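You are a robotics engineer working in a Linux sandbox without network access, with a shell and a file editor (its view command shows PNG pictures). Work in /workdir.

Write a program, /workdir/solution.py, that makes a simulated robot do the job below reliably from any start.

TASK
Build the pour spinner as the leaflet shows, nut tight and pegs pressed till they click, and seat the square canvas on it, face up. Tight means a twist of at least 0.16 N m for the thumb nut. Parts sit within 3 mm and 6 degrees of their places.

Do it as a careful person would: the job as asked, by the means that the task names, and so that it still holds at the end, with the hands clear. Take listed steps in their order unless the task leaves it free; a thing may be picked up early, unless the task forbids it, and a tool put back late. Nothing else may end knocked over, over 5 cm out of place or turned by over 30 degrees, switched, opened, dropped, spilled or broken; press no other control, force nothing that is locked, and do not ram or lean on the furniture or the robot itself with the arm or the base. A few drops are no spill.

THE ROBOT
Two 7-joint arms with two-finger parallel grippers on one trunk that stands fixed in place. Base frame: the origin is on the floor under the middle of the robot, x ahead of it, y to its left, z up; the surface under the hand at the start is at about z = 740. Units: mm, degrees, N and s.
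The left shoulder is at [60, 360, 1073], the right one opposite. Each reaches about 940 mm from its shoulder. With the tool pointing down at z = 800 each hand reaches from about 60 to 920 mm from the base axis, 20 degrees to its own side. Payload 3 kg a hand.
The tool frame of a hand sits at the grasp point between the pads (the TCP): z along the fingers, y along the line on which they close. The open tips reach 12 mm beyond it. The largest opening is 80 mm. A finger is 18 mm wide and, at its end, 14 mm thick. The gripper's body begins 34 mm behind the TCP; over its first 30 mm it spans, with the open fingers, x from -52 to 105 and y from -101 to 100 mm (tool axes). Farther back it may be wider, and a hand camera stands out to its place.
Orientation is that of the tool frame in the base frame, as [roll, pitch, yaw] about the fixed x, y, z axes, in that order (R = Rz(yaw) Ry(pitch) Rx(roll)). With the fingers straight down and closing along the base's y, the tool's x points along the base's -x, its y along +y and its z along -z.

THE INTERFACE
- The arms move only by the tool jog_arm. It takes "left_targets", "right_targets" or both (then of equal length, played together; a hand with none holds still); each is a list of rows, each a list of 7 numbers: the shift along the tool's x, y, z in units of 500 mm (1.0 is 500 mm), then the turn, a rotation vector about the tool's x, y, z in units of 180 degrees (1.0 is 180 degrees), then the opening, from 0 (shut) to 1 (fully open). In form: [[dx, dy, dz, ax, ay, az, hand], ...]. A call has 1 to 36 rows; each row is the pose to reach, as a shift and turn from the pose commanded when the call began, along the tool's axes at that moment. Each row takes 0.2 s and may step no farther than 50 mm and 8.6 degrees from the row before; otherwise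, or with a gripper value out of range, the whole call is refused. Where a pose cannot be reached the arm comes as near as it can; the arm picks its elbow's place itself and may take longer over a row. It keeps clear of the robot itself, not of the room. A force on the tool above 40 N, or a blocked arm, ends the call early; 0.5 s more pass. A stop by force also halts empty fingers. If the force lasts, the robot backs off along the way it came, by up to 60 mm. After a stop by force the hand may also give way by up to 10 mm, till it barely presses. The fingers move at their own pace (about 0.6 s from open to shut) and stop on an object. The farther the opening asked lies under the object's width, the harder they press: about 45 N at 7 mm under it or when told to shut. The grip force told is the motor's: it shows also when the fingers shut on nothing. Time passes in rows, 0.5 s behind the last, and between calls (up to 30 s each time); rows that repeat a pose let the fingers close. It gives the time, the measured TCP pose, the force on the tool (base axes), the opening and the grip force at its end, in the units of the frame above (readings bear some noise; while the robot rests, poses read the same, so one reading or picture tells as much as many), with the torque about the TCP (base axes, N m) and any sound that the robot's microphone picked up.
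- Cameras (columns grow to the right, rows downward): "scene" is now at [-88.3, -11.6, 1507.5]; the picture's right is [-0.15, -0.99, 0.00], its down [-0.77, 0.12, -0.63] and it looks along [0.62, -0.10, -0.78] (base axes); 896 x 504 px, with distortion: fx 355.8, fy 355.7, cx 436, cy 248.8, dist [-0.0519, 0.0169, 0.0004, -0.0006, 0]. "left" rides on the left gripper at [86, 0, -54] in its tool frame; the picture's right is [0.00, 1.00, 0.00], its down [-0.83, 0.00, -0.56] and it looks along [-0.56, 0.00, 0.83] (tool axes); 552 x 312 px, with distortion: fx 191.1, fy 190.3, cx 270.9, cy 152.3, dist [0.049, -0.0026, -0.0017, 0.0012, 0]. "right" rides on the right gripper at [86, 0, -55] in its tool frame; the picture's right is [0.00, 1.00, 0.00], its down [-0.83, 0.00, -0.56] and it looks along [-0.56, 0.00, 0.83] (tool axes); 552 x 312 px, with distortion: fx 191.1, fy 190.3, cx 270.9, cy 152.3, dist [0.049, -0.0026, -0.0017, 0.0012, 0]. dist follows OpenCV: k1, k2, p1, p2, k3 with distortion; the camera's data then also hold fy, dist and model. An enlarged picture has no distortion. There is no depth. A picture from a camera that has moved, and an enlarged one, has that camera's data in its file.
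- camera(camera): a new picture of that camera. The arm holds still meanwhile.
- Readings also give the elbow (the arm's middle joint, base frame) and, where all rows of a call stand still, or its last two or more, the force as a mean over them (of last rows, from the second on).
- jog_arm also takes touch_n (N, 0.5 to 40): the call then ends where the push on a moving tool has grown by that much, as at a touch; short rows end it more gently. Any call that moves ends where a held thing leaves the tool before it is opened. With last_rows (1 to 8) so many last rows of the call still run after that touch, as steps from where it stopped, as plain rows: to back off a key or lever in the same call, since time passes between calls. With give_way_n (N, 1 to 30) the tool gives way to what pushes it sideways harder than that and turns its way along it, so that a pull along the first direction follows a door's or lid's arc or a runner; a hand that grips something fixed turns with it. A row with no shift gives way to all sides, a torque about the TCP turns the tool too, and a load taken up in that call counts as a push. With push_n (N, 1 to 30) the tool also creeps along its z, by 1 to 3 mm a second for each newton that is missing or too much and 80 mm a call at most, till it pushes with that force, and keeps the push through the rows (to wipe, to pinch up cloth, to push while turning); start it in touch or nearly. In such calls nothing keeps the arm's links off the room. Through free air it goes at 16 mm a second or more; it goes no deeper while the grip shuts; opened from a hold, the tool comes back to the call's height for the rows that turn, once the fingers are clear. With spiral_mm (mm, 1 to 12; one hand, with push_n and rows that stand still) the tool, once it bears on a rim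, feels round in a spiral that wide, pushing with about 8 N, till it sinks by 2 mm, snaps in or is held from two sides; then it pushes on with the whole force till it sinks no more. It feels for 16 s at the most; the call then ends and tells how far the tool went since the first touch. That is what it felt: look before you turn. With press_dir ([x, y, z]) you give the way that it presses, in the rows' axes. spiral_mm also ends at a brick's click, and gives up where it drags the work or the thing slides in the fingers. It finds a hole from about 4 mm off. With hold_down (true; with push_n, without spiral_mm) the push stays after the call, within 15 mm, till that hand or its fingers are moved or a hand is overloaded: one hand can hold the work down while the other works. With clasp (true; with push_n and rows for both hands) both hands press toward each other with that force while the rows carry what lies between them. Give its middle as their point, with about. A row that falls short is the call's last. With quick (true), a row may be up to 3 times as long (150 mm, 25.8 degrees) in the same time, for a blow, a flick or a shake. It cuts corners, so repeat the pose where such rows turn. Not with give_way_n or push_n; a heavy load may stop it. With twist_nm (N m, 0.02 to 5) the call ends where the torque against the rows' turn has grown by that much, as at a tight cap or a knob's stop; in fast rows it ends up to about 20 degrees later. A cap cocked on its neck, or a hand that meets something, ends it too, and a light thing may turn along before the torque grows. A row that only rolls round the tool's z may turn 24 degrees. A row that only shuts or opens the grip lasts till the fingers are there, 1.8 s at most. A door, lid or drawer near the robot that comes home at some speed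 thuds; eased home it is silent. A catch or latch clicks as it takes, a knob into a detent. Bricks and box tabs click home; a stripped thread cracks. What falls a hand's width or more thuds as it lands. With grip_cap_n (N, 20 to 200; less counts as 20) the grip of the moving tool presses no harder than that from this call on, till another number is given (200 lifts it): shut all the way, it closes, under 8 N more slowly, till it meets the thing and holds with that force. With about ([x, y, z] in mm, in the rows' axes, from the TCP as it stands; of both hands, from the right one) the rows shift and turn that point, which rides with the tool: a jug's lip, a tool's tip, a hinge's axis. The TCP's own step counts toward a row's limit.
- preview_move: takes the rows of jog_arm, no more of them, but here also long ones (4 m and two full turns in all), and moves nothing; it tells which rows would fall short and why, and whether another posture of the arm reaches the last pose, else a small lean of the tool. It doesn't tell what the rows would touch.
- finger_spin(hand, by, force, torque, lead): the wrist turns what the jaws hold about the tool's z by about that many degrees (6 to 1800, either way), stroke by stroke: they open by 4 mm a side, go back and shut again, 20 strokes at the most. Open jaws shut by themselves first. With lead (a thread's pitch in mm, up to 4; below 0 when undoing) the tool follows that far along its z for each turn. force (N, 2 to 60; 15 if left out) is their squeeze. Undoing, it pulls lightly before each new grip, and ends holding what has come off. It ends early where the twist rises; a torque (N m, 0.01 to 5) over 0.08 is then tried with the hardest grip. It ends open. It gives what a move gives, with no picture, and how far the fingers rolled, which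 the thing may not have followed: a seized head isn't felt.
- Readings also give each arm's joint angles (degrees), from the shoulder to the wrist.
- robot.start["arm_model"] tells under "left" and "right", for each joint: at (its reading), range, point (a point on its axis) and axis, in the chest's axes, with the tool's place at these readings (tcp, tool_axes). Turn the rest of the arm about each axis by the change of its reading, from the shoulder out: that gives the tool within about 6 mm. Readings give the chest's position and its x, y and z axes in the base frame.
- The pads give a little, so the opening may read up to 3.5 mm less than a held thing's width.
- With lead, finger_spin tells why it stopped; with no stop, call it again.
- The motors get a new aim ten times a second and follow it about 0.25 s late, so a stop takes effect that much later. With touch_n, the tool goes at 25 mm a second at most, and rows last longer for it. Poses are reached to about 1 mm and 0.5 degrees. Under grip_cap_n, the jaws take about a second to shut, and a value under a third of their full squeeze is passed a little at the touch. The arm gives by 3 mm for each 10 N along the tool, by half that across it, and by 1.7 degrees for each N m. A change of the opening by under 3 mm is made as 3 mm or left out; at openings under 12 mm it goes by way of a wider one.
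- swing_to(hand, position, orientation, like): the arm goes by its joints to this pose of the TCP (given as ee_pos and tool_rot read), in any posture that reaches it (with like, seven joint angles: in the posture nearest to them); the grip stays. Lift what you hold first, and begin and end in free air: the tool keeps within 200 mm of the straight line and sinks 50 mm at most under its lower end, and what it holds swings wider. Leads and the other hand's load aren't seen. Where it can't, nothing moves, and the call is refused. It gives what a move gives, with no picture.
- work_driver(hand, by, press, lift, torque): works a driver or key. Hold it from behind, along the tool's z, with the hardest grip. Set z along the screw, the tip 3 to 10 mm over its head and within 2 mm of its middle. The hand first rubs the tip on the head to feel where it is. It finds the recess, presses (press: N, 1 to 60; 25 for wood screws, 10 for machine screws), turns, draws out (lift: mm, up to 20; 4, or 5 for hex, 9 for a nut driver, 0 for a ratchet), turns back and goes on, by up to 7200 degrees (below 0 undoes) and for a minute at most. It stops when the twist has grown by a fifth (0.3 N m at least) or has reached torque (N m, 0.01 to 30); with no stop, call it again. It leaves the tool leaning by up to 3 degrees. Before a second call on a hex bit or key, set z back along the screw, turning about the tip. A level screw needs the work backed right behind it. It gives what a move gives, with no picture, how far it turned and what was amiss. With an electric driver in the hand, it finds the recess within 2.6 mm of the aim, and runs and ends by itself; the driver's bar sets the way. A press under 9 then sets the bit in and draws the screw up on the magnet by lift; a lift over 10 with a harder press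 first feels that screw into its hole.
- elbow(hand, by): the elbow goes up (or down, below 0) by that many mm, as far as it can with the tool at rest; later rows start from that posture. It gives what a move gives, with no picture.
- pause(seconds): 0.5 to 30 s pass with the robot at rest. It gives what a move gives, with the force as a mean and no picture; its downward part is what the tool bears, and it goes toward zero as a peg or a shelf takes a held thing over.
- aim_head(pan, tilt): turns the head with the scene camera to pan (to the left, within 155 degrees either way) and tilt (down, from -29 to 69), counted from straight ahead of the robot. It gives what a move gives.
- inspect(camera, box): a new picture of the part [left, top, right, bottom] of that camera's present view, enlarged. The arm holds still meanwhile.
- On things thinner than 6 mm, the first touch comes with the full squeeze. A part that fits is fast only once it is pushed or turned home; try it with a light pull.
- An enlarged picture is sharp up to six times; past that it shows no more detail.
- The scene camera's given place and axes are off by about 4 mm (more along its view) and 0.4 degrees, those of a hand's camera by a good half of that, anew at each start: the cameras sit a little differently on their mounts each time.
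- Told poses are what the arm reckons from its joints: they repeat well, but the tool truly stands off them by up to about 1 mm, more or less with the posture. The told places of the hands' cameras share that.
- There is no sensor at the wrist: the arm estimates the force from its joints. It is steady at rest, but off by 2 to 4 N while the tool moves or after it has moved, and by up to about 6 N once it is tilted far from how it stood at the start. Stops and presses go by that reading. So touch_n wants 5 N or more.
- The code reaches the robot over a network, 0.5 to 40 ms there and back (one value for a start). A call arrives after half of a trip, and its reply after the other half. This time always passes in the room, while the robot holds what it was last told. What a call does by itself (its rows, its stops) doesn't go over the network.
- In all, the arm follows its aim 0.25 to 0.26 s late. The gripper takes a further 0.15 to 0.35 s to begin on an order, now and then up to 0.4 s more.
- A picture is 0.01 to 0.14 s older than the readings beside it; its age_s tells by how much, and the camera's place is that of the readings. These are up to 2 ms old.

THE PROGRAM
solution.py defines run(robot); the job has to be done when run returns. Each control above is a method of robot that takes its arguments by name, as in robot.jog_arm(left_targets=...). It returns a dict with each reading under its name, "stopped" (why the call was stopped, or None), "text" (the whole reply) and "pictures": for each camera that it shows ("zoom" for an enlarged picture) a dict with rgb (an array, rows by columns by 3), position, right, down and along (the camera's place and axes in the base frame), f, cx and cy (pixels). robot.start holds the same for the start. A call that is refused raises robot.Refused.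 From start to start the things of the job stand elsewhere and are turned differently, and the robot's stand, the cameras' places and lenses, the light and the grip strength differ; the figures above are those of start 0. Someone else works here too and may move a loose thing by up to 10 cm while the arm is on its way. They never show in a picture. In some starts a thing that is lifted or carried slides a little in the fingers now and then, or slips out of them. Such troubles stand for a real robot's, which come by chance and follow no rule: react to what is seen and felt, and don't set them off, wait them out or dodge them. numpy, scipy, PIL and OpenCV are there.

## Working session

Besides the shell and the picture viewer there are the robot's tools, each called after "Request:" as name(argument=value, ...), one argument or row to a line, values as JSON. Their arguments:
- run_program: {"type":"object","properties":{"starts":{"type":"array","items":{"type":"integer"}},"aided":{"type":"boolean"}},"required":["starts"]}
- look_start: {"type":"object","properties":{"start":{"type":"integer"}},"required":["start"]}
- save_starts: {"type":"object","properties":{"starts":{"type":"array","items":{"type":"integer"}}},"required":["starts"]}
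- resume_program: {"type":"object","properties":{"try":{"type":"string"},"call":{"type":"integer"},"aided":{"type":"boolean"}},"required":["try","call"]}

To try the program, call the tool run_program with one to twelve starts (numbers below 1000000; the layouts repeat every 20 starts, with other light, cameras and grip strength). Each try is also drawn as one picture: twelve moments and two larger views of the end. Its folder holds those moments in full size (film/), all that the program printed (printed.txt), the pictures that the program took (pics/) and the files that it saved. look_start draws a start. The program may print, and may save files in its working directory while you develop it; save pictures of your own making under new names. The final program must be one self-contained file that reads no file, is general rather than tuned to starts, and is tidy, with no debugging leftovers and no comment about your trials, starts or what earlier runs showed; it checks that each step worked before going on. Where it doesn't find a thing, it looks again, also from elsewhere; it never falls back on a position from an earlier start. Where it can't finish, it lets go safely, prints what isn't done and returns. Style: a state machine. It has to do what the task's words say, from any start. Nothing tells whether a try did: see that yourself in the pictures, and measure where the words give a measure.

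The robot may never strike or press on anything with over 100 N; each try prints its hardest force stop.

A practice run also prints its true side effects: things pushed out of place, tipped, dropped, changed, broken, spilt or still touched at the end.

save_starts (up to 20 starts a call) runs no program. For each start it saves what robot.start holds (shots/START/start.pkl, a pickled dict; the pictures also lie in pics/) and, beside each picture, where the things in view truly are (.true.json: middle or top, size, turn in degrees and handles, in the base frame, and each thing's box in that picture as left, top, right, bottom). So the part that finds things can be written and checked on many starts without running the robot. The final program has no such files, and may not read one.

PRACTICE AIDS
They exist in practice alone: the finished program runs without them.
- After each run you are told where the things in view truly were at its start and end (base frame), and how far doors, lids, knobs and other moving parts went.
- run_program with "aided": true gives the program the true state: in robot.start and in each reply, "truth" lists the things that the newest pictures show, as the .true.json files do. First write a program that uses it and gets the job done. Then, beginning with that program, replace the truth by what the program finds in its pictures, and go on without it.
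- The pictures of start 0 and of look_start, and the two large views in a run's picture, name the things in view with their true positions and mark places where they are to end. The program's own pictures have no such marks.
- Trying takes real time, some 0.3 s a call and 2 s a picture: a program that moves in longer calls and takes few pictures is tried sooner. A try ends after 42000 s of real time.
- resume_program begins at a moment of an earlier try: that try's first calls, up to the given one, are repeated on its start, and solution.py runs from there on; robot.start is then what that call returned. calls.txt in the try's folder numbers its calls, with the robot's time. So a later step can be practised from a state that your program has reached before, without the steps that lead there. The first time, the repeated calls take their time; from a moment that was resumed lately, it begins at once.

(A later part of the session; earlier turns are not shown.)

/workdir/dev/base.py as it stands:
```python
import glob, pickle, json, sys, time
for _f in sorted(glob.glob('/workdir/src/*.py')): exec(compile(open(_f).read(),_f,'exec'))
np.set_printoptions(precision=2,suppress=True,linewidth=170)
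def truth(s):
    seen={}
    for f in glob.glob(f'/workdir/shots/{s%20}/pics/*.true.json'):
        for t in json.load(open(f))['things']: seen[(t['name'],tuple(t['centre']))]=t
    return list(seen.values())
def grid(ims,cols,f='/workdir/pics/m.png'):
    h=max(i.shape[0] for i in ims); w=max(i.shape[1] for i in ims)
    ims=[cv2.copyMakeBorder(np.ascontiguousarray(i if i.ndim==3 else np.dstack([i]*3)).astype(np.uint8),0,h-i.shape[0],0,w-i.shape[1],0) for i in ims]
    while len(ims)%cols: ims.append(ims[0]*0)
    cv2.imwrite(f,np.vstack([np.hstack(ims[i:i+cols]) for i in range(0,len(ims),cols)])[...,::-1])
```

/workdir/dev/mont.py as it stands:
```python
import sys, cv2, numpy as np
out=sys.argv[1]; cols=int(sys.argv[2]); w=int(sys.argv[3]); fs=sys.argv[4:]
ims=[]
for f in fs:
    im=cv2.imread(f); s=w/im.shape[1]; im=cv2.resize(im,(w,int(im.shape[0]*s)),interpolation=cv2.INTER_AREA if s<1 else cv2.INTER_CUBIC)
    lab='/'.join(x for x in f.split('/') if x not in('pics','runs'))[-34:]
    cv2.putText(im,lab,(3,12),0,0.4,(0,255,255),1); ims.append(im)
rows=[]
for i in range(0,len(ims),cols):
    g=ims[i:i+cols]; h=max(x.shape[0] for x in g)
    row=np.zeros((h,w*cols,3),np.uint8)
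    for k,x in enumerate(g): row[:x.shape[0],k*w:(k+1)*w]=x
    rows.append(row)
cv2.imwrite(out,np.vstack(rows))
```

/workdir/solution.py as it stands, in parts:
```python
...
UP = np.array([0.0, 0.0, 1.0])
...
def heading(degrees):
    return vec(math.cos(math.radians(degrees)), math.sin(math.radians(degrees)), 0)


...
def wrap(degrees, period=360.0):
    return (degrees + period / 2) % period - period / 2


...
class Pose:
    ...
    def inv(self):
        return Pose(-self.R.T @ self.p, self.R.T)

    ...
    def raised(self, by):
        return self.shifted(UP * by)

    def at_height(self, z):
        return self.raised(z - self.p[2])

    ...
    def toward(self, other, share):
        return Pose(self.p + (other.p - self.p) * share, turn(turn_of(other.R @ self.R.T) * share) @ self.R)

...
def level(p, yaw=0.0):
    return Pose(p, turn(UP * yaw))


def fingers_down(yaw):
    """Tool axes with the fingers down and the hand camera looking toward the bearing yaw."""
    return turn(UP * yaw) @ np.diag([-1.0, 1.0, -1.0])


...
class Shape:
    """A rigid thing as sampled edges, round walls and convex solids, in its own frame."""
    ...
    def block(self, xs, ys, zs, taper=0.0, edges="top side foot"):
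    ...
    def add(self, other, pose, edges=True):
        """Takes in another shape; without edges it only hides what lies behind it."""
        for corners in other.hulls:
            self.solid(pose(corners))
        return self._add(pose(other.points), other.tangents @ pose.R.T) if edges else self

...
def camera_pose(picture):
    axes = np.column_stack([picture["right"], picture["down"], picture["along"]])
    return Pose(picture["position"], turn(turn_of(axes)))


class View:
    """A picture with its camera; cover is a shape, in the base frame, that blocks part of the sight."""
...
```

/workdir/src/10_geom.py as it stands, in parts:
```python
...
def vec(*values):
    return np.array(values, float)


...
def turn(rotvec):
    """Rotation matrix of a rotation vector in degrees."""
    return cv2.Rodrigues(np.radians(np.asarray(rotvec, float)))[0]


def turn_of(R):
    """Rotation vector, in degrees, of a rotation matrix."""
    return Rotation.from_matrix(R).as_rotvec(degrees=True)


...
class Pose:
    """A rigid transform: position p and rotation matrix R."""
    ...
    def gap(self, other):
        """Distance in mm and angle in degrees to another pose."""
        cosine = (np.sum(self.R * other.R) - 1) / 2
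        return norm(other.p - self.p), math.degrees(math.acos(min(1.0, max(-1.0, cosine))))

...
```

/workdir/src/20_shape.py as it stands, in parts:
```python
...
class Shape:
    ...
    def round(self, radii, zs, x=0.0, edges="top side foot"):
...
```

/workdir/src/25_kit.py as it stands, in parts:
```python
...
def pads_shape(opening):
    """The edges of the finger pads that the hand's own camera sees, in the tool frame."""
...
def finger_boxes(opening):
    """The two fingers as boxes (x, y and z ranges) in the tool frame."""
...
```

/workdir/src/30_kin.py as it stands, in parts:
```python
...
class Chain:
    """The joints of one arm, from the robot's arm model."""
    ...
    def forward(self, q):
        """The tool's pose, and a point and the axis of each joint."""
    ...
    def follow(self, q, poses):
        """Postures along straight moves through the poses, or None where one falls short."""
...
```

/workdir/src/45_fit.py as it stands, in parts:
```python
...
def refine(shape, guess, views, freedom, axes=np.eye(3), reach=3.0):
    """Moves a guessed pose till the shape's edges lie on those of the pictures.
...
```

View /workdir/start0/pics/000_scene.png

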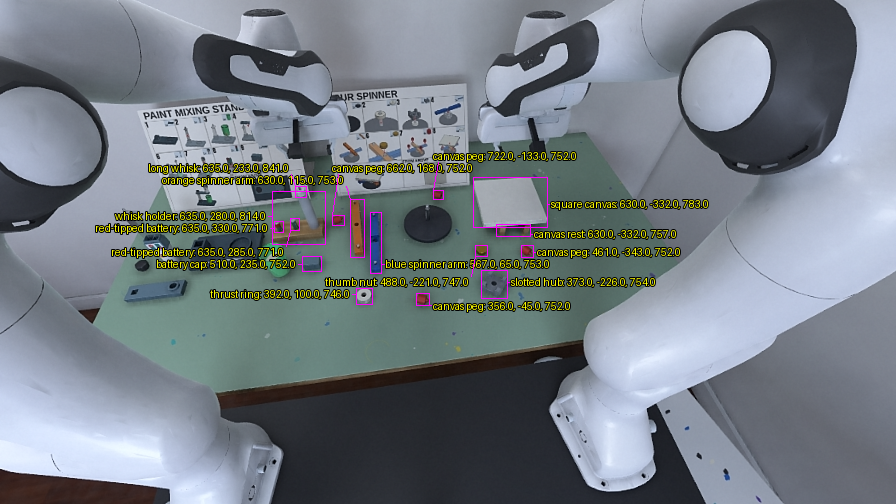

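```bash
cd /workdir && ls pics runs/003_start0/pics runs/004_start0/pics runs/008_start0/pics; cat shots/0/pics/*scene*.true.json | python3 -c "
import json,sys
d=json.load(sys.stdin)
print([k for k in d if k!='things'])
for t in d['things']: print({k:v for k,v in t.items() if k!='box'})
"
```

```text
pics:
m.png
m2.png

runs/003_start0/pics:
000_left.json
000_left.png
000_right.json
000_right.png
000_scene.json
000_scene.png
004_scene.json
004_scene.png
005_zoom.json
005_zoom.png
006_zoom.json
006_zoom.png
007_zoom.json
007_zoom.png
008_zoom.json
008_zoom.png
009_zoom.json
009_zoom.png
010_zoom.json
010_zoom.png
011_zoom.json
011_zoom.png
012_zoom.json
012_zoom.png
013_zoom.json
013_zoom.png
014_zoom.json
014_zoom.png

runs/004_start0/pics:
000_left.json
000_left.png
000_right.json
000_right.png
000_scene.json
000_scene.png
003_right.json
003_right.png
004_zoom.json
004_zoom.png
007_zoom.json
007_zoom.png
008_zoom.json
008_zoom.png
010_zoom.json
010_zoom.png
011_zoom.json
011_zoom.png
013_zoom.json
013_zoom.png
014_zoom.json
014_zoom.png
017_zoom.json
017_zoom.png
018_zoom.json
018_zoom.png
020_zoom.json
020_zoom.png
021_zoom.json
021_zoom.png
023_right.json
023_right.png
024_zoom.json
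024_zoom.png
028_zoom.json
028_zoom.png
030_zoom.json
030_zoom.png
033_zoom.json
033_zoom.png
038_zoom.json
038_zoom.png
040_zoom.json
040_zoom.png
043_zoom.json
043_zoom.png
047_zoom.json
047_zoom.png
050_zoom.json
050_zoom.png
052_zoom.json
052_zoom.png
057_zoom.json
057_zoom.png
059_zoom.json
059_zoom.png
062_zoom.json
062_zoom.png
066_zoom.json
066_zoom.png
068_zoom.json
068_zoom.png
069_zoom.json
069_zoom.png
070_zoom.json
070_zoom.png
073_zoom.json
073_zoom.png
075_zoom.json
075_zoom.png
076_zoom.json
076_zoom.png
077_zoom.json
077_zoom.png
082_zoom.json
082_zoom.png
085_zoom.json
085_zoom.png
088_zoom.json
088_zoom.png

runs/008_start0/pics:
000_left.json
000_left.png
000_right.json
000_right.png
000_scene.json
000_scene.png
005_zoom.json
005_zoom.png
008_zoom.json
008_zoom.png
009_zoom.json
009_zoom.png
013_zoom.json
013_zoom.png
014_zoom.json
014_zoom.png
017_zoom.json
017_zoom.png
018_zoom.json
018_zoom.png
022_zoom.json
022_zoom.png
023_zoom.json
023_zoom.png
026_zoom.json
026_zoom.png
028_zoom.json
028_zoom.png
031_zoom.json
031_zoom.png
032_zoom.json
032_zoom.png
036_zoom.json
036_zoom.png
037_zoom.json
037_zoom.png
040_zoom.json
040_zoom.png
041_zoom.json
041_zoom.png
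045_zoom.json
045_zoom.png
046_zoom.json
046_zoom.png
052_zoom.json
052_zoom.png
056_zoom.json
056_zoom.png
060_zoom.json
060_zoom.png
066_zoom.json
066_zoom.png
070_zoom.json
070_zoom.png
074_zoom.json
074_zoom.png
080_zoom.json
080_zoom.png
083_zoom.json
083_zoom.png
087_zoom.json
087_zoom.png
093_zoom.json
093_zoom.png
097_zoom.json
097_zoom.png
101_zoom.json
101_zoom.png
107_zoom.json
107_zoom.png
110_zoom.json
110_zoom.png
114_zoom.json
114_zoom.png
119_zoom.json
119_zoom.png
122_zoom.json
122_zoom.png
128_zoom.json
128_zoom.png
134_zoom.json
134_zoom.png
137_zoom.json
137_zoom.png
139_scene.json
139_scene.png
141_scene.json
141_scene.png
['time_s']
{'name': 'thrust ring', 'centre': [392.0, 100.0, 746.0], 'size': [36.0, 34.0, 12.0], 'yaw': 77.0, 'tilt': 0, 'foot_top_z': [740.0, 752.0]}
{'name': 'slotted hub', 'centre': [373.0, -226.0, 754.0], 'size': [50.0, 50.0, 29.0], 'yaw': 141.0, 'tilt': 0, 'foot_top_z': [740.0, 769.0]}
{'name': 'blue spinner arm', 'centre': [567.0, 65.0, 753.0], 'size': [208.0, 24.0, 26.0], 'yaw': -1.0, 'tilt': 0, 'foot_top_z': [740.0, 766.0]}
{'name': 'orange spinner arm', 'centre': [630.0, 115.0, 753.0], 'size': [208.0, 24.0, 26.0], 'yaw': 3.0, 'tilt': 0, 'foot_top_z': [740.0, 766.0]}
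{'name': 'square canvas', 'centre': [630.0, -332.0, 783.0], 'size': [180.0, 180.0, 16.0], 'yaw': -93.0, 'tilt': 0, 'foot_top_z': [775.0, 791.0]}
{'name': 'thumb nut', 'centre': [488.0, -221.0, 747.0], 'size': [30.0, 30.0, 14.0], 'yaw': -94.0, 'tilt': 0, 'foot_top_z': [740.0, 754.0]}
{'name': 'canvas peg', 'centre': [662.0, 168.0, 752.0], 'size': [24.0, 24.0, 29.0], 'yaw': 112.0, 'tilt': 90, 'foot_top_z': [740.0, 764.0]}
{'name': 'canvas peg', 'centre': [356.0, -45.0, 752.0], 'size': [24.0, 24.0, 29.0], 'yaw': 66.0, 'tilt': 90, 'foot_top_z': [740.0, 764.0]}
{'name': 'canvas peg', 'centre': [722.0, -133.0, 752.0], 'size': [24.0, 24.0, 29.0], 'yaw': -120.0, 'tilt': 90, 'foot_top_z': [740.0, 764.0]}
{'name': 'canvas peg', 'centre': [461.0, -343.0, 752.0], 'size': [24.0, 24.0, 29.0], 'yaw': 35.0, 'tilt': 90, 'foot_top_z': [740.0, 764.0]}
{'name': 'long whisk', 'centre': [635.0, 233.0, 841.0], 'size': [23.0, 23.0, 142.0], 'yaw': -90.0, 'tilt': 0, 'foot_top_z': [770.0, 912.0]}
{'name': 'canvas rest', 'centre': [630.0, -332.0, 757.0], 'size': [86.0, 190.0, 35.0], 'yaw': -93.0, 'tilt': 0, 'foot_top_z': [740.0, 775.0]}
{'name': 'red-tipped battery', 'centre': [635.0, 285.0, 771.0], 'size': [14.0, 14.0, 50.0], 'yaw': -90.0, 'tilt': 180, 'foot_top_z': [746.0, 796.0]}
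{'name': 'whisk holder', 'centre': [635.0, 280.0, 814.0], 'size': [140.0, 60.0, 148.0], 'yaw': -90.0, 'tilt': 0, 'foot_top_z': [740.0, 888.0]}
{'name': 'battery cap', 'centre': [510.0, 235.0, 752.0], 'size': [42.0, 26.0, 24.0], 'yaw': -90.0, 'tilt': 0, 'foot_top_z': [740.0, 764.0]}
{'name': 'red-tipped battery', 'centre': [635.0, 330.0, 771.0], 'size': [14.0, 14.0, 50.0], 'yaw': -90.0, 'tilt': 0, 'foot_top_z': [746.0, 796.0]}
```

```bash
cd /workdir && python3 dev/mont.py pics/m.png 3 640 runs/003_start0/pics/00[5-9]_zoom.png runs/003_start0/pics/01[0-3]_zoom.png; python3 dev/mont.py pics/m2.png 5 380 $(ls runs/008_start0/pics/*zoom.png | awk 'NR%2==1')
```

```text
(no output)
```

View /workdir/pics/m.png

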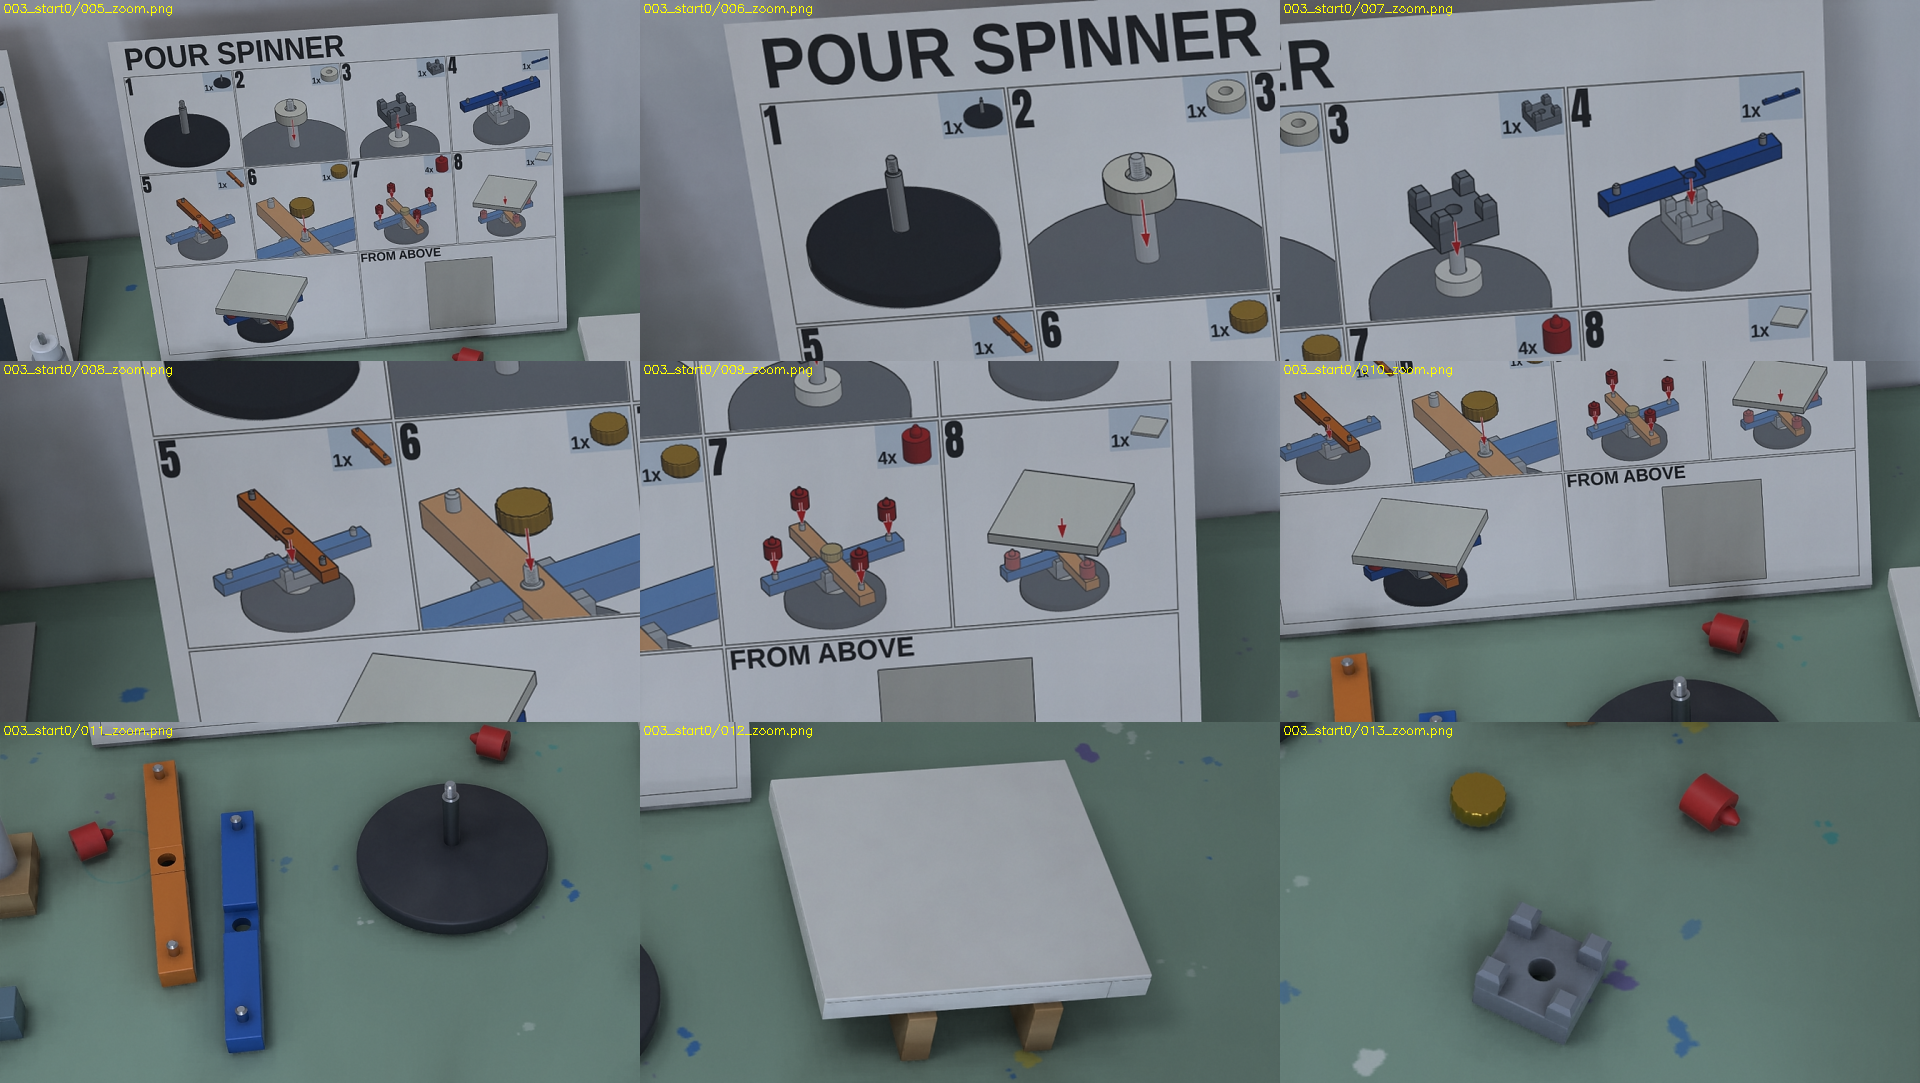

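View /workdir/pics/m2.png

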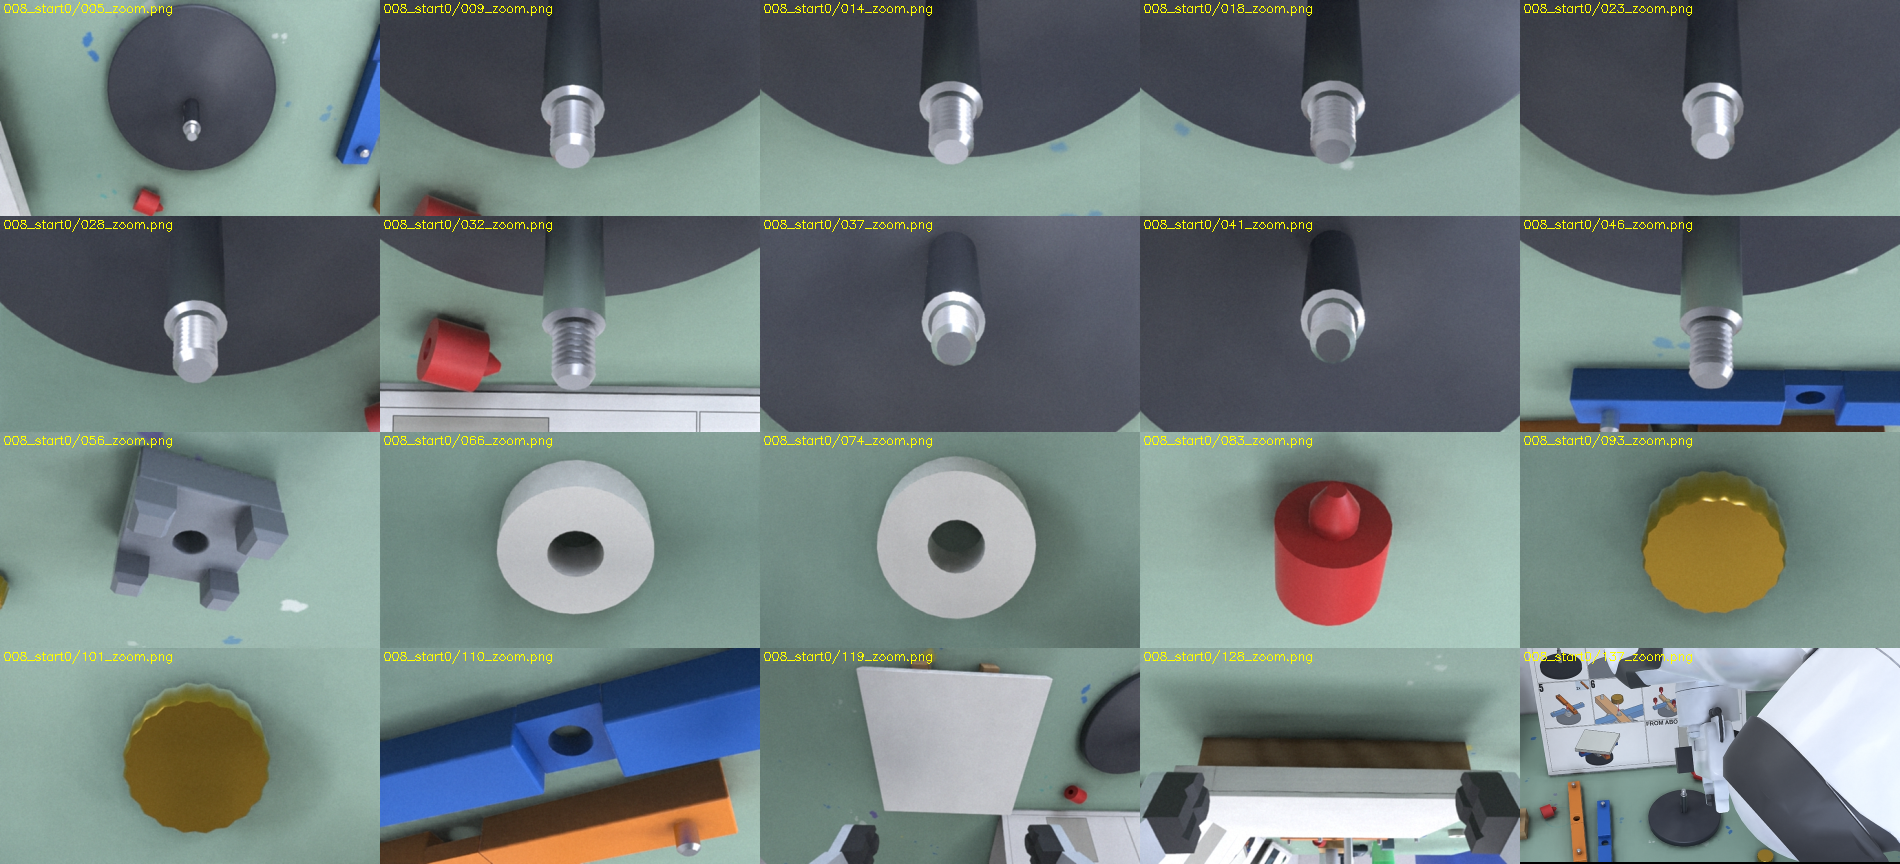

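```bash
cd /workdir && cat > dev/t3.py <<'EOF'
exec(open('dev/base.py').read())
st=pickle.load(open('shots/0/start.pkl','rb'))
print([k for k in st])
for side in ('right','left'):
    print(side,{k:np.round(v,2).tolist() for k,v in st['arm_model'][side].items()})
chest=Pose(st['chest position'],turn(turn_of(np.array(st['chest axes']).T)))
ch=Chain(st['arm_model']['right'],chest)
L=pickle.load(open('runs/008_start0/log.pkl','rb'))
q=vec(*st['right_joint angles']); last=None
for l in L[::2]:
    P=Pose(*l['pose']); qq=vec(*l['read']['right_joint angles'])
    t=time.time(); f=ch.follow(q,[P]); t=time.time()-t
    print(l['tag'][:8].ljust(8),P.p.round(),'fk',np.round(ch.forward(qq)[0].gap(P),1),qq.round(),None if f is None else (f[-1]-qq).round(),round(t,3))
    q=qq
print(st['right_ee_pos'],st['right_tool_rot'])
EOF
python3 dev/t3.py
```

```text
['stopped', 'text', 't', 'left_ee_pos', 'left_tool_rot', 'left_ft_force', 'left_moment', 'left_width', 'left_finger_force', 'left_joint angles', 'left_elbow', 'right_ee_pos', 'right_tool_rot', 'right_ft_force', 'right_moment', 'right_width', 'right_finger_force', 'right_joint angles', 'right_elbow', 'chest position', 'chest axes', 'head pan, tilt', 'pictures', 'arm_model']Traceback (most recent call last):
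  File "/workdir/dev/t3.py", line 5, in <module>
    print(side,{k:np.round(v,2).tolist() for k,v in st['arm_model'][side].items()})
                  ~~~~~~~~^^^^^
    return _wrapfunc(a, 'round', decimals=decimals, out=out)
    return _wrapit(obj, method, *args, **kwds)
    result = getattr(arr, method)(*args, **kwds)
numpy._core._exceptions._UFuncOutputCastingError: Cannot cast ufunc 'multiply' output from dtype('float64') to dtype('bool') with casting rule 'same_kind'
```

```bash
cd /workdir && sed -i "s/print(side,{k:np.round(v,2).tolist() for k,v in st\['arm_model'\]\[side\].items()})/print(side,st['arm_model'][side])/" dev/t3.py && python3 dev/t3.py
```

```text
['stopped', 'text', 't', 'left_ee_pos', 'left_tool_rot', 'left_ft_force', 'left_moment', 'left_width', 'left_finger_force', 'left_joint angles', 'left_elbow', 'right_ee_pos', 'right_tool_rot', 'right_ft_force', 'right_moment', 'right_width', 'right_finger_force', 'right_joint angles', 'right_elbow', 'chest position', 'chest axes', 'head pan, tilt', 'pictures', 'arm_model']
right {'at': [5.1, -1.26, 1.05, 129.67, 0.02, 51.53, 6.14], 'range': [[-164.0, 164.0], [-99.0, 99.0], [-164.0, 164.0], [6.0, 174.0], [-164.0, 164.0], [-33.0, 179.0], [-209.0, 119.0]], 'point': [[60.0, -360.0, 0.0], [60.0, -360.0, 0.0], [53.1, -360.6, 315.9], [135.1, -351.8, 317.7], [485.2, -314.2, 143.8], [485.2, -314.2, 143.8], [572.9, -304.8, 36.9]], 'axis': [[0.0, 0.0, 1.0], [-0.0889, 0.996, 0.0], [-0.0219, -0.002, 0.9998], [-0.107, 0.9943, -0.0004], [0.7791, 0.0836, -0.6213], [-0.1068, 0.9943, -0.0001], [0.0011, 0.0, -1.0]], 'slides': [False, False, False, False, False, False, False], 'tcp': [573.0, -304.8, -63.1], 'tool_axes': [[-1.0, 0.0001, -0.0011], [0.0001, 1.0, 0.0], [0.0011, 0.0, -1.0]]}
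left {'at': [11.78, 10.21, 6.7, 112.79, -1.42, 57.05, 19.13], 'range': [[-164.0, 164.0], [-99.0, 99.0], [-164.0, 164.0], [6.0, 174.0], [-164.0, 164.0], [-33.0, 179.0], [-209.0, 119.0]], 'point': [[60.0, 360.0, 0.0], [60.0, 360.0, 0.0], [114.8, 348.6, 311.0], [191.8, 322.7, 296.5], [539.3, 204.2, 156.9], [539.3, 204.2, 156.9], [622.5, 175.3, 50.0]], 'axis': [[0.0, 0.0, -1.0], [0.2041, 0.979, 0.0], [-0.1736, 0.0362, -0.9842], [0.3152, 0.9488, -0.0207], [-0.7929, 0.2753, 0.5436], [0.328, 0.9447, 0.0002], [-0.0003, -0.0001, 1.0]], 'slides': [False, False, False, False, False, False, False], 'tcp': [622.5, 175.3, -50.0], 'tool_axes': [[-1.0, 0.0003, -0.0003], [0.0003, 1.0, 0.0001], [0.0003, 0.0001, -1.0]]}
base     [610. -91. 940.] fk [1.  0.1] [ 17.  20.   9. 112.  -4.  48.  29.] [-0. -0.  0.  0. -0. -0.  0.] 0.008
tip      [610. -89. 850.] fk [0.7 0. ] [ 18.  29.   8. 113.  -6.  38.  30.] [-0.  0.  0.  0. -0. -0.  0.] 0.002
tip      [610. -90. 850.] fk [0.1 0. ] [  8.  30.  19. 113. -15.  39. -24.] [-0.  0.  0. -0. -0.  0.  0.] 0.004
tip      [610. -90. 851.] fk [1.2 0.2] [ -2.  33.  29. 113. -24.  41. -78.] [-0. -0.  0.  0. -0. -0.  0.] 0.003
tip      [610. -90. 880.] fk [0.1 0.1] [ 12.  26.  14. 114. -10.  41.   2.] [-0.  0.  0.  0. -0. -0.  0.] 0.004
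tip      [610. -90. 850.] fk [0.9 0.1] [ 28.  29.  -2. 113.   2.  38.  84.] [-0. -0.  0.  0. -0. -0.  0.] 0.016
tip      [609. -89. 860.] fk [1.3 0.1] [ 37.  26. -14. 126. -37.   9.  62.] [-0. -0.  0. -0. -0.  0.  0.] 0.007
tip      [610. -91. 860.] fk [0.8 0. ] [11. 40. 15. 91.  1. 72. 24.] [-2.  0.  2.  0. -1. -0.  1.] 0.007
tip      [610. -90. 860.] fk [0.8 0.2] [ 13.  36.  21. 100. -37.  66. -36.] [ 1. -0. -1.  0.  0. -0. -0.] 0.004
tip      [610. -90. 860.] fk [0.6 0.1] [-24.  38.  47. 121.  -5.  24. -71.] [ 1. -0. -0. -0.  1. -0. -1.] 0.003
hub      [ 373. -226.  815.] fk [0.4 0.1] [-56.  19.  66. 172.  -3.  -9. -59.] [-1.  1.  3. -0.  9. -0. -6.] 0.002
ring     [391. 100. 815.] fk [0.7 0. ] [-81. -38. 136. 121.  44.  38.  26.] [ 158.   68. -158.    2.  -22.   -7.   14.] 0.004
ring     [393. 100. 815.] fk [1.1 0.2] [-79. -40. 131. 123.  78.  44.  66.] [-6.  4.  7.  0. -4. -4.  1.] 0.003
peg      [357. -44. 815.] fk [1.  0.1] [ -82.  -20.  138.  147.   99.   17. -106.] [ 2. -1. -2.  0.  0.  1.  0.] 0.005
nut      [ 488. -220.  815.] fk [0.9 0. ] [-107.  -24.  132.  144.   43.   26.  -13.] [ 14. -11. -13.  -2.  16.   9. -10.] 0.004
nut      [ 488. -221.  815.] fk [0.8 0.1] [-108.  -30.  124.  139.   67.   49.   32.] [-5.  3.  5.  0. -3. -3.  2.] 0.003
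blue     [567.  65. 815.] fk [0.4 0.1] [-104.  -45.  142.  107.   72.   34.  -80.] [-7.  4.  9.  1. -7. -5.  3.] 0.006
canvas   [ 599. -332.  933.] fk [0.2 0.1] [-106.  -32.  106.  126.   41.   52.  -25.] [ 2. -4. -3. -0.  4.  3. -3.] 0.003
canvas   [ 630. -502.  814.] fk [0.6 0.1] [-155.  -48.  130.  107.   66.   70. -150.] None 0.006
hand     [ 450. -120.  950.] fk [0.8 0.2] [-96. -34. 114. 114.  37.  98. -91.] [-3.  3.  4.  0. -3. -2.  2.] 0.004Traceback (most recent call last):
  File "/workdir/dev/t3.py", line 11, in <module>
    P=Pose(*l['pose']); qq=vec(*l['read']['right_joint angles'])
TypeError: __main__.Pose() argument after * must be an iterable, not NoneType
```

```bash
cd /workdir && df -h . | tail -1; du -sh runs; head -c 1500 runs/008_start0/calls.txt; echo; cat runs/008_start0/pics/009_zoom.json; python3 -c "
import cv2; print(cv2.imread('/workdir/runs/008_start0/pics/009_zoom.png').shape, cv2.imread('/workdir/runs/003_start0/pics/009_zoom.png').shape)"; ls runs/008_start0; grep -m3 -n "" runs/008_start0/printed.txt; python3 - <<'EOF'
import pickle
L=pickle.load(open('/workdir/runs/008_start0/log.pkl','rb'))
print(L[3]['read']['text'])
EOF
```

```text
/dev/vda        252G  1.6G   80G   2% /
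176M	runs
1 3.3 s jog_arm
2 5.8 s jog_arm
3 6.8 s pause
4 6.8 s inspect
5 8.7 s jog_arm
6 9.7 s pause
7 9.7 s inspect
8 9.8 s inspect
9 11.9 s jog_arm
10 12.9 s pause
11 12.9 s inspect
12 12.9 s inspect
13 15.1 s jog_arm
14 16.1 s pause
15 16.1 s inspect
16 16.1 s inspect
17 19.0 s jog_arm
18 20.1 s pause
19 20.1 s inspect
20 20.1 s inspect
21 23.0 s jog_arm
22 24.0 s pause
23 24.1 s inspect
24 24.1 s inspect
25 26.4 s jog_arm
26 27.4 s pause
27 27.4 s inspect
28 27.4 s inspect
29 29.4 s jog_arm
30 30.4 s pause
31 30.4 s inspect
32 30.4 s inspect
33 33.3 s jog_arm
34 34.3 s pause
35 34.4 s inspect
36 34.4 s inspect
37 36.5 s jog_arm
38 37.6 s pause
39 37.6 s inspect
40 37.6 s inspect
41 40.5 s jog_arm
42 42.4 s jog_arm
43 43.4 s jog_arm
44 44.4 s pause
45 44.4 s inspect
46 46.9 s jog_arm
47 47.9 s pause
48 48.0 s inspect
49 52.1 s jog_arm
50 53.1 s pause
51 53.1 s inspect
52 55.6 s jog_arm
53 57.9 s jog_arm
54 58.8 s jog_arm
55 59.8 s pause
56 59.8 s inspect
57 62.4 s jog_arm
58 63.4 s pause
59 63.4 s inspect
60 67.5 s jog_arm
61 68.5 s pause
62 68.5 s inspect
63 71.1 s jog_arm
64 72.4 s jog_arm
65 73.3 s jog_arm
66 74.3 s pause
67 74.3 s inspect
68 76.9 s jog_arm
69 77.9 s pause
70 77.9 s inspect
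71 82.0 s jog_arm
72 83.0 s pause
73 83.1 s inspect
74 85.6 s jog_arm
75 87.1 s jog_arm
76 88.0 s jog_arm
77 89.0 s pause
78 89.1 s inspect
79 91.7 s jog_arm
80 92.7 s pause
81 92.7 s inspect
82 96.8 s jog_arm
83 97.9 s pause
84 97.9 s inspect
85 100.4 s jog_arm
86 102.5 s jog_arm
87 103.4 s 
{"position": [524.6, -88.8, 903.0], "right": [0.0002, 1.0, 0.0007], "down": [0.826, -0.0006, 0.5636], "along": [0.5636, 0.0004, -0.826], "f": 999.1, "cx": 286.0, "cy": 27.7, "age_s": 0.103}(315, 552, 3) (506, 896, 3)
calls.txt
film
film.png
log.pkl
pics
printed.txt
solution.py
1:go [ 400  560 1080] err [ 0.8 -1.   0.1] [ 0. -0. -0.] None F [-1.2, -0.5, 0.9] w 80.1 0.0
2:go [610. -90. 940.] err [-0.1 -1.3  0.3] [0. 0. 0.] None F [0.0, 0.3, -0.3] w 80.1 0.0
3:go [610. -90. 850.] err [-0.2  1.  -0.5] [ 0.  -0.1  0. ] None F [0.3, 0.5, -0.2] w 80.1 0.1
t: 12.9
left_ee_pos: [400.8, 559.0, 1080.1]
left_tool_rot: [180.0, 0.0, 180.0]
left_ft_force: [-1.0, -0.6, 0.4]
left_mean force: [-0.94, -0.61, 0.43]
left_moment: [0.07, -0.04, -0.06]
left_width: 80.1
left_finger_force: 0.1
left_joint angles: [-10.2, -28.9, -18.5, 144.7, -9.9, 63.2, -22.0]
left_elbow: [-27.1, 371.1, 1387.9]
right_ee_pos: [610.2, -89.5, 849.7]
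right_tool_rot: [179.8, -0.1, -120.0]
right_ft_force: [-0.3, 0.7, 0.0]
right_mean force: [-0.24, 0.69, 0.08]
right_moment: [-0.05, -0.05, -0.03]
right_width: 80.1
right_finger_force: 0.0
right_joint angles: [8.0, 30.5, 18.7, 112.9, -14.8, 39.1, -24.1]
right_elbow: [281.8, -302.1, 1305.9]
chest position: [0.1, 0.0, 1073.1]
chest axes: [[1.0, 0.0, 0.0], [0.0, 1.0, 0.0], [0.0, 0.0, 1.0]]
head pan, tilt: [-8.7, 51.2]
```

```bash
cd /workdir && cat > src/50_arm.py <<'EOF'

# ------------------------------------------------------------------ arms

WIDE_OPEN = 80.0


class Trouble(Exception):
    """A step did not work out."""


def fingers_shape(opening, pose):
    fingers = Shape()
    for box in finger_boxes(opening):
        fingers.block(*box, edges="")
    return Shape().add(fingers, pose, edges=False)


class Arm:
    """One arm with its gripper and its camera. The aim is the pose last commanded."""

    def __init__(self, robot, side):
        start = robot.start
        chest = Pose(start["chest position"], turn(turn_of(np.transpose(start["chest axes"]))))
        self.robot, self.side = robot, side
        self.chain = Chain(start["arm_model"][side], chest)
        self.read(start)
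        self.aim, self.opening = self.pose, WIDE_OPEN
        self.lens = start["pictures"][side]
        self.mount = self.pose.inv() @ camera_pose(self.lens)
        self.bench_tint = None

    def read(self, reply):
        position, angles, force, joints, self.width = (
            reply[f"{self.side}_{name}"] for name in ("ee_pos", "tool_rot", "ft_force", "joint angles", "width"))
        self.pose = Pose(position, Rotation.from_euler("xyz", angles, degrees=True).as_matrix())
        self.force, self.joints = vec(*force), vec(*joints)
        self.stopped, self.text = reply["stopped"], reply["text"]

    def jog(self, poses, openings, **options):
        steps = [self.aim.inv() @ pose for pose in poses]
        rows = [[float(value) for value in (*step.p / 500, *turn_of(step.R) / 180, opening / WIDE_OPEN)]
                for step, opening in zip(steps, openings)]
        self.read(self.robot.jog_arm(**{f"{self.side}_targets": rows}, **options))
        self.aim = self.pose if self.stopped or "out of reach" in self.text else poses[-1]
        self.opening = openings[-1]

    def move(self, *path, step=40.0, swing=8.0, opening=None, **options):
        """Goes straight through the poses, step mm or swing degrees a row. Tells whether it got to the end."""
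        poses = [self.aim]
        for pose in path:
            last = poses[-1]
            distance, angle = last.gap(pose)
            count = max(1, math.ceil(max(distance / step, angle / swing)))
            poses += [last.toward(pose, k / count) for k in range(1, count + 1)]
        batch = []
        for pose, following in zip(poses[1:], poses[2:] + [None]):
            batch.append(pose)
            if following is None or len(batch) == 36 or self.aim.gap(following)[1] > 100:
                self.jog(batch, [self.opening if opening is None else opening] * len(batch), **options)
                batch = []
                if self.stopped:
                    return False
        return True

    def set_opening(self, opening):
        self.jog([self.aim], [opening])

    def rest(self):
        self.read(self.robot.pause(seconds=0.5))

    def settle(self):
        """Comes to rest in free air, where the measured pose shows what is commanded."""
        self.rest()
        distance, angle = self.aim.gap(self.pose)
        self.aim = self.aim.toward(self.pose, 1.0 if distance > 1.5 or angle > 0.6 else 0.5)

    def view_of(self, picture):
        self.pose = Pose(self.pose.p, camera_pose(picture).R @ self.mount.R.T)
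        return View(picture, self.pose @ self.mount, self.bench_tint, fingers_shape(self.width, self.pose))

    def look_wide(self):
        return self.view_of(self.robot.camera(camera=self.side)["pictures"][self.side])

    def look_at(self, points, margin):
        box = View(self.lens, self.pose @ self.mount).box(points, margin)
        return self.view_of(self.robot.inspect(camera=self.side, box=box)["pictures"]["zoom"])

    def calibrate(self):
        """Corrects the camera's place on the hand by where it sees the finger pads."""
        pads = pads_shape(self.width)
        view = View(self.look_at(self.pose(pads.points), 10).picture, self.mount)
        fit = refine(pads, Pose(), [view], (9, 9, 9, 0.01, 0.01, 0.01), reach=4)
        self.mount = fit.pose.inv() @ self.mount
        return fit

EOF
cat > dev/hooks.py <<'EOF'

# ---- dev hooks
import pickle, time, traceback
np.set_printoptions(precision=2, suppress=True, linewidth=170)
_LOG = []
def log(*a):
    with open('dev.txt', 'a') as f: print(f'[{_N[0]}]', *a, file=f)
_N = [0]
def fmt(P): return 'None' if P is None else f'{P.p.round(2)} rv{turn_of(P.R).round(1)}'
class Proxy:
    def __init__(s, robot):
        s._r = robot; s.start = robot.start; s.Refused = robot.Refused
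        s._f = open('calls.pkl', 'wb'); pickle.dump(('start', {}, dict(robot.start)), s._f)
    def __getattr__(s, name):
        def call(**kw):
            _N[0] += 1
            try: r = getattr(s._r, name)(**kw)
            except s.Refused as e:
                pickle.dump((name, kw, str(e)), s._f); log('REFUSED', name, e); raise
            pickle.dump((name, kw, dict(r)), s._f); s._f.flush()
            extra = [l for l in r['text'].split('\n') if not l.startswith(('left_', 'right_', 'chest', 'head pan', 't: '))]
            side = 'left' if 'left_targets' in kw or kw.get('hand') == 'left' else 'right'
            with open('trace.txt', 'a') as f:
                print(_N[0], r.get('t'), name, side[0], {k: (len(v) if 'targets' in k else v) for k, v in kw.items()}, *(r.get(side + '_' + k, '') for k in ('ee_pos', 'tool_rot', 'ft_force', 'width', 'finger_force', 'joint angles')), ' | '.join(extra)[:400] if name not in ('inspect', 'camera') else '', file=f)
            return r
        return call
EOF
cat > dev/e1.py <<'EOF'
def run(robot):
    robot = Proxy(robot)
    R, L = Arm(robot, 'right'), Arm(robot, 'left')
    L.move(Pose((350, 500, 1080), fingers_down(0)))
    T = 740.6
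    R.move(Pose((610, -90, 900), fingers_down(0)), opening=40); R.settle()
    print('cal', R.calibrate().score, R.mount.p)
    base = level((610, -90, T)); vs = []
    for yaw in (0, 90):
        R.move(Pose((610, -90, 870), fingers_down(yaw))); R.settle()
        vs += [R.look_at(base(SHAPES['base'].corners), 5), R.look_at(base([[0, 0, 60], [0, 0, 81]]), 12)]
        print(fmt(refine(SHAPES['base'], base, vs[-2:], ROUND_ON_SUPPORT).pose))
    f = refine(SHAPES['base'], base, vs, (9, 9, 9, .01, .01, .01)); base = f.pose; T = base.p[2]; print('base', fmt(base), f.score)
    def pick(kind, pose, yaw, off, h, opening):
        sh = SHAPES[kind]
        R.move(R.aim.at_height(900), Pose(pose.p - off * heading(yaw), fingers_down(yaw)).at_height(900), Pose(pose.p - off * heading(yaw), fingers_down(yaw)).at_height(T + 80), opening=opening); R.settle()
        f = refine(sh, pose, [R.look_at(pose(sh.corners), 10)], ON_SUPPORT if kind not in ('ring', 'nut') else ROUND_ON_SUPPORT); print(kind, fmt(f.pose), f.score)
        yaw += wrap(f.pose.yaw - pose.yaw)
        G = Pose(f.pose.p - off * heading(yaw), fingers_down(yaw)).at_height(T + h)
        R.move(G.raised(30)); R.move(G, step=6, touch_n=8); R.set_opening(0); print('w', R.width, R.force)
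        grip = R.pose.inv() @ f.pose
        R.move(G.at_height(870), step=25)
        return grip
    def inhand(kind, grip, hover):
        sh = SHAPES[kind]
        R.move(hover @ grip.inv()); R.settle()
        v = R.look_at((R.pose @ grip)(sh.corners if 'arm' not in kind else [[-30, 0, 0], [30, 0, 16]]), 10)
        f = refine(sh, R.pose @ grip, [v], (5, 1, 5, 1, 5, 1), R.pose.R); g2 = R.pose.inv() @ f.pose
        print('  inhand', fmt(grip), '->', g2.p, turn_of(g2.R @ grip.R.T), round(f.score, 2)); R.look_wide()
        return g2
    def mount(kind, grip, yaw, seat):
        hover = level(base.p + UP * 104, yaw)
        grip = inhand(kind, grip, hover)
        P = hover @ grip.inv()
        R.move(P.raised(-20)); R.settle()
        end = P.raised(seat - 104 - 2); end = end.at_height(max(end.p[2], T + 50))
        R.move(P.raised(-20), end, step=3, touch_n=6); print('  down', (R.pose @ grip).p - base.p, R.force, R.stopped)
        return P
    def release(w):
        R.set_opening(w); print('  ', R.text.split('\n')[-1][:200]); R.move(R.aim.at_height(870), step=20); R.settle(); R.look_at(base(SHAPES['base'].corners), 5)
    g = pick('ring', level((392, 100, T), 45), 45, 0, 13.5, 52); mount('ring', g, 45, 12); release(50)
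    g = pick('hub', level((373, -226, T), 51), 51, 0, 19, 66); mount('hub', g, 0, 24); release(64)
    g = pick('blue arm', level((567, 65, T), -1), -1, -40, 13.5, 36); mount('blue arm', g, 0, 40); release(36)
    g = pick('orange arm', level((630, 115, T), 3), 3, -40, 13.5, 34); mount('orange arm', g, 90, 40); release(36)
    g = pick('nut', level((488, -221, T), 45), 45, 0, 13.5, 45); mount('nut', g, 45, 68)
    for k in range(3):
        r = robot.finger_spin(hand='right', by=1800, force=15, torque=0.25, lead=1.25); R.read(r); R.aim = R.pose
        print([l for l in r['text'].split('\n') if not l.startswith(('left_', 'chest', 'head'))], r['stopped'])
        R.look_at(base([[0, 0, 56], [0, 0, 95]]), 15)
        if r['stopped']: break
    release(45)
EOF
cat > dev/exp.sh <<'EOF'
#!/bin/sh
# exploration build: library + hooks + script
cd /workdir && cat src/[0-5]*.py dev/hooks.py "$@" > solution.py
EOF
chmod +x dev/exp.sh && dev/exp.sh dev/e1.py && python3 -c "import ast;ast.parse(open('/workdir/solution.py').read())"
```

```text
(no output)
```

Request:
run_program(
  starts=[0],
  aided=true,
)

```text
start 0: the program ran to its end; ended at 280 s after 108 calls; force stops 0; side effects: none; picture: runs/011_start0/film.png
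truly, at the start (base frame, mm): thrust ring middle [392.0, 100.0, 746.0], turned 77.0 degrees; slotted hub middle [373.0, -226.0, 754.0], turned 141.0 degrees; blue spinner arm middle [567.0, 65.0, 753.0], turned -1.0 degrees; orange spinner arm middle [630.0, 115.0, 753.0], turned 3.0 degrees; square canvas middle [630.0, -332.0, 783.0], turned -93.0 degrees; thumb nut middle [488.0, -221.0, 747.0], turned -94.0 degrees; canvas peg middle [662.0, 168.0, 752.0], turned 112.0 degrees; canvas peg middle [356.0, -45.0, 752.0], turned 66.0 degrees; canvas peg middle [722.0, -133.0, 752.0], turned -120.0 degrees; canvas peg middle [461.0, -343.0, 752.0], turned 35.0 degrees; long whisk middle [635.0, 233.0, 841.0], turned -90.0 degrees; canvas rest middle [630.0, -332.0, 757.0], turned -93.0 degrees; red-tipped battery middle [635.0, 285.0, 771.0], turned -90.0 degrees; whisk holder middle [635.0, 280.0, 814.0], turned -90.0 degrees; battery cap middle [510.0, 235.0, 752.0], turned -90.0 degrees; red-tipped battery middle [635.0, 330.0, 771.0], turned -90.0 degrees
truly, at the end (base frame, mm): slotted hub middle [610.0, -90.0, 790.0], turned 90.0 degrees; blue spinner arm middle [610.0, -90.0, 805.0], turned 0.0 degrees; orange spinner arm middle [610.0, -90.0, 805.0], turned 90.0 degrees; square canvas middle [631.0, -333.0, 783.0], turned -93.0 degrees; thumb nut middle [610.0, -90.0, 817.0], turned -92.0 degrees; canvas peg middle [662.0, 168.0, 752.0], turned 112.0 degrees; canvas peg middle [356.0, -45.0, 752.0], turned 66.0 degrees; canvas peg middle [722.0, -133.0, 752.0], turned -120.0 degrees; canvas peg middle [461.0, -343.0, 752.0], turned 35.0 degrees; spinner base middle [610.0, -90.0, 780.0], turned -90.0 degrees; spinner leaflet middle [863.0, -39.0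, 873.0], turned -92.0 degrees; canvas rest middle [630.0, -332.0, 757.0], turned -93.0 degrees; long whisk middle [635.0, 233.0, 841.0], turned -90.0 degrees; battery cap middle [510.0, 235.0, 752.0], turned -90.0 degrees; whisk holder middle [635.0, 280.0, 814.0], turned -90.0 degrees; mixer arm middle [485.0, 634.0, 750.0], turned -90.0 degrees
  -0.2 -180.    -0.2] -> [39.11 -0.17 13.49] [ 0.02 -0.86  0.01] 0.99
  down [ 0.42  0.28 51.71] [-1.2  0.5  0.8] stopped in row 15 (right hand): the force on the tool changed by as much as was asked; the commanded pose now lies on the row's line, as far along as the tool got
   head pan, tilt: [-8.7, 51.2]
orange arm [630.3  114.82 741.1 ] rv[-0.   0.   2.9] 0.9787234042553191
w 23.4 [-1.6 -0.3  0.3]
  inhand [39.42 -0.15 13.83] rv[ -0.4 179.8  -0.2] -> [39.44 -0.13 13.69] [-0.01 -1.1  -0.27] 0.94
  down [-0.11  0.09 51.93] [-0.8 -1.4  1.9] stopped in row 14 (right hand): the force on the tool changed by as much as was asked; the commanded pose now lies on the row's line, as far along as the tool got
   head pan, tilt: [-8.7, 51.2]
nut [ 488.14 -221.15  741.16] rv[-0.  0. 45.] 0.7487684729064039
w 28.1 [-1.1  0.3  5.5]
  inhand [ 1.11  0.38 14.84] rv[ -0.  179.9  -0.9] -> [-0.12  0.1  15.67] [-0.03  0.69 -0.  ] 0.69
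  down [ 0.48  0.37 76.65] [-0.8  0.5  1.1] stopped in row 5 (right hand): the force on the tool changed by as much as was asked; the commanded pose now lies on the row's line, as far along as the tool got
['t: 178.7', 'right_ee_pos: [610.5, -89.8, 829.6]', 'right_tool_rot: [-179.9, -0.4, 74.6]', 'right_ft_force: [-1.1, 0.2, 0.6]', 'right_mean force: [-1.0, 0.18, 0.51]', 'right_moment: [-0.09, -0.14, 0.0]', 'right_width: 44.5', 'right_finger_force: 0.1', 'right_joint angles: [46.8, 33.3, -21.1, 112.7, 19.7, 37.1, 118.5]', 'right_elbow: [244.9, -206.9, 1295.0]', 'fingers rolled: 1050.0', 'strokes: 7'] None
['t: 242.2', 'right_ee_pos: [610.5, -90.3, 827.3]', 'right_tool_rot: [179.5, 0.1, 73.6]', 'right_ft_force: [-0.2, 0.4, 0.5]', 'right_mean force: [-0.18, 0.48, 0.45]', 'right_moment: [-0.14, 0.04, 0.23]', 'right_width: 44.5', 'right_finger_force: 0.0', 'right_joint angles: [49.1, 34.1, -23.3, 112.8, 20.9, 36.9, 119.1]', 'right_elbow: [241.9, -200.0, 1291.9]', 'fingers rolled: 900.0', 'strokes: 6'] None
['t: 277.5', 'right_ee_pos: [610.4, -90.4, 826.8]', 'right_tool_rot: [-179.8, 0.4, -140.9]', 'right_ft_force: [-0.5, -1.5, 0.1]', 'right_mean force: [-0.34, -1.43, 0.02]', 'right_moment: [0.06, -0.12, -0.05]', 'right_width: 44.7', 'right_finger_force: 0.0', 'right_joint angles: [19.4, 31.6, 6.7, 113.5, -6.3, 34.9, -8.7]', 'right_elbow: [279.1, -273.0, 1299.1]', 'fingers rolled: 191.0', 'strokes: 4', 'stopped: the twist at the wrist rose to the torque asked for'] the twist at the wrist rose to the torque asked for
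   head pan, tilt: [-8.7, 51.2]
```

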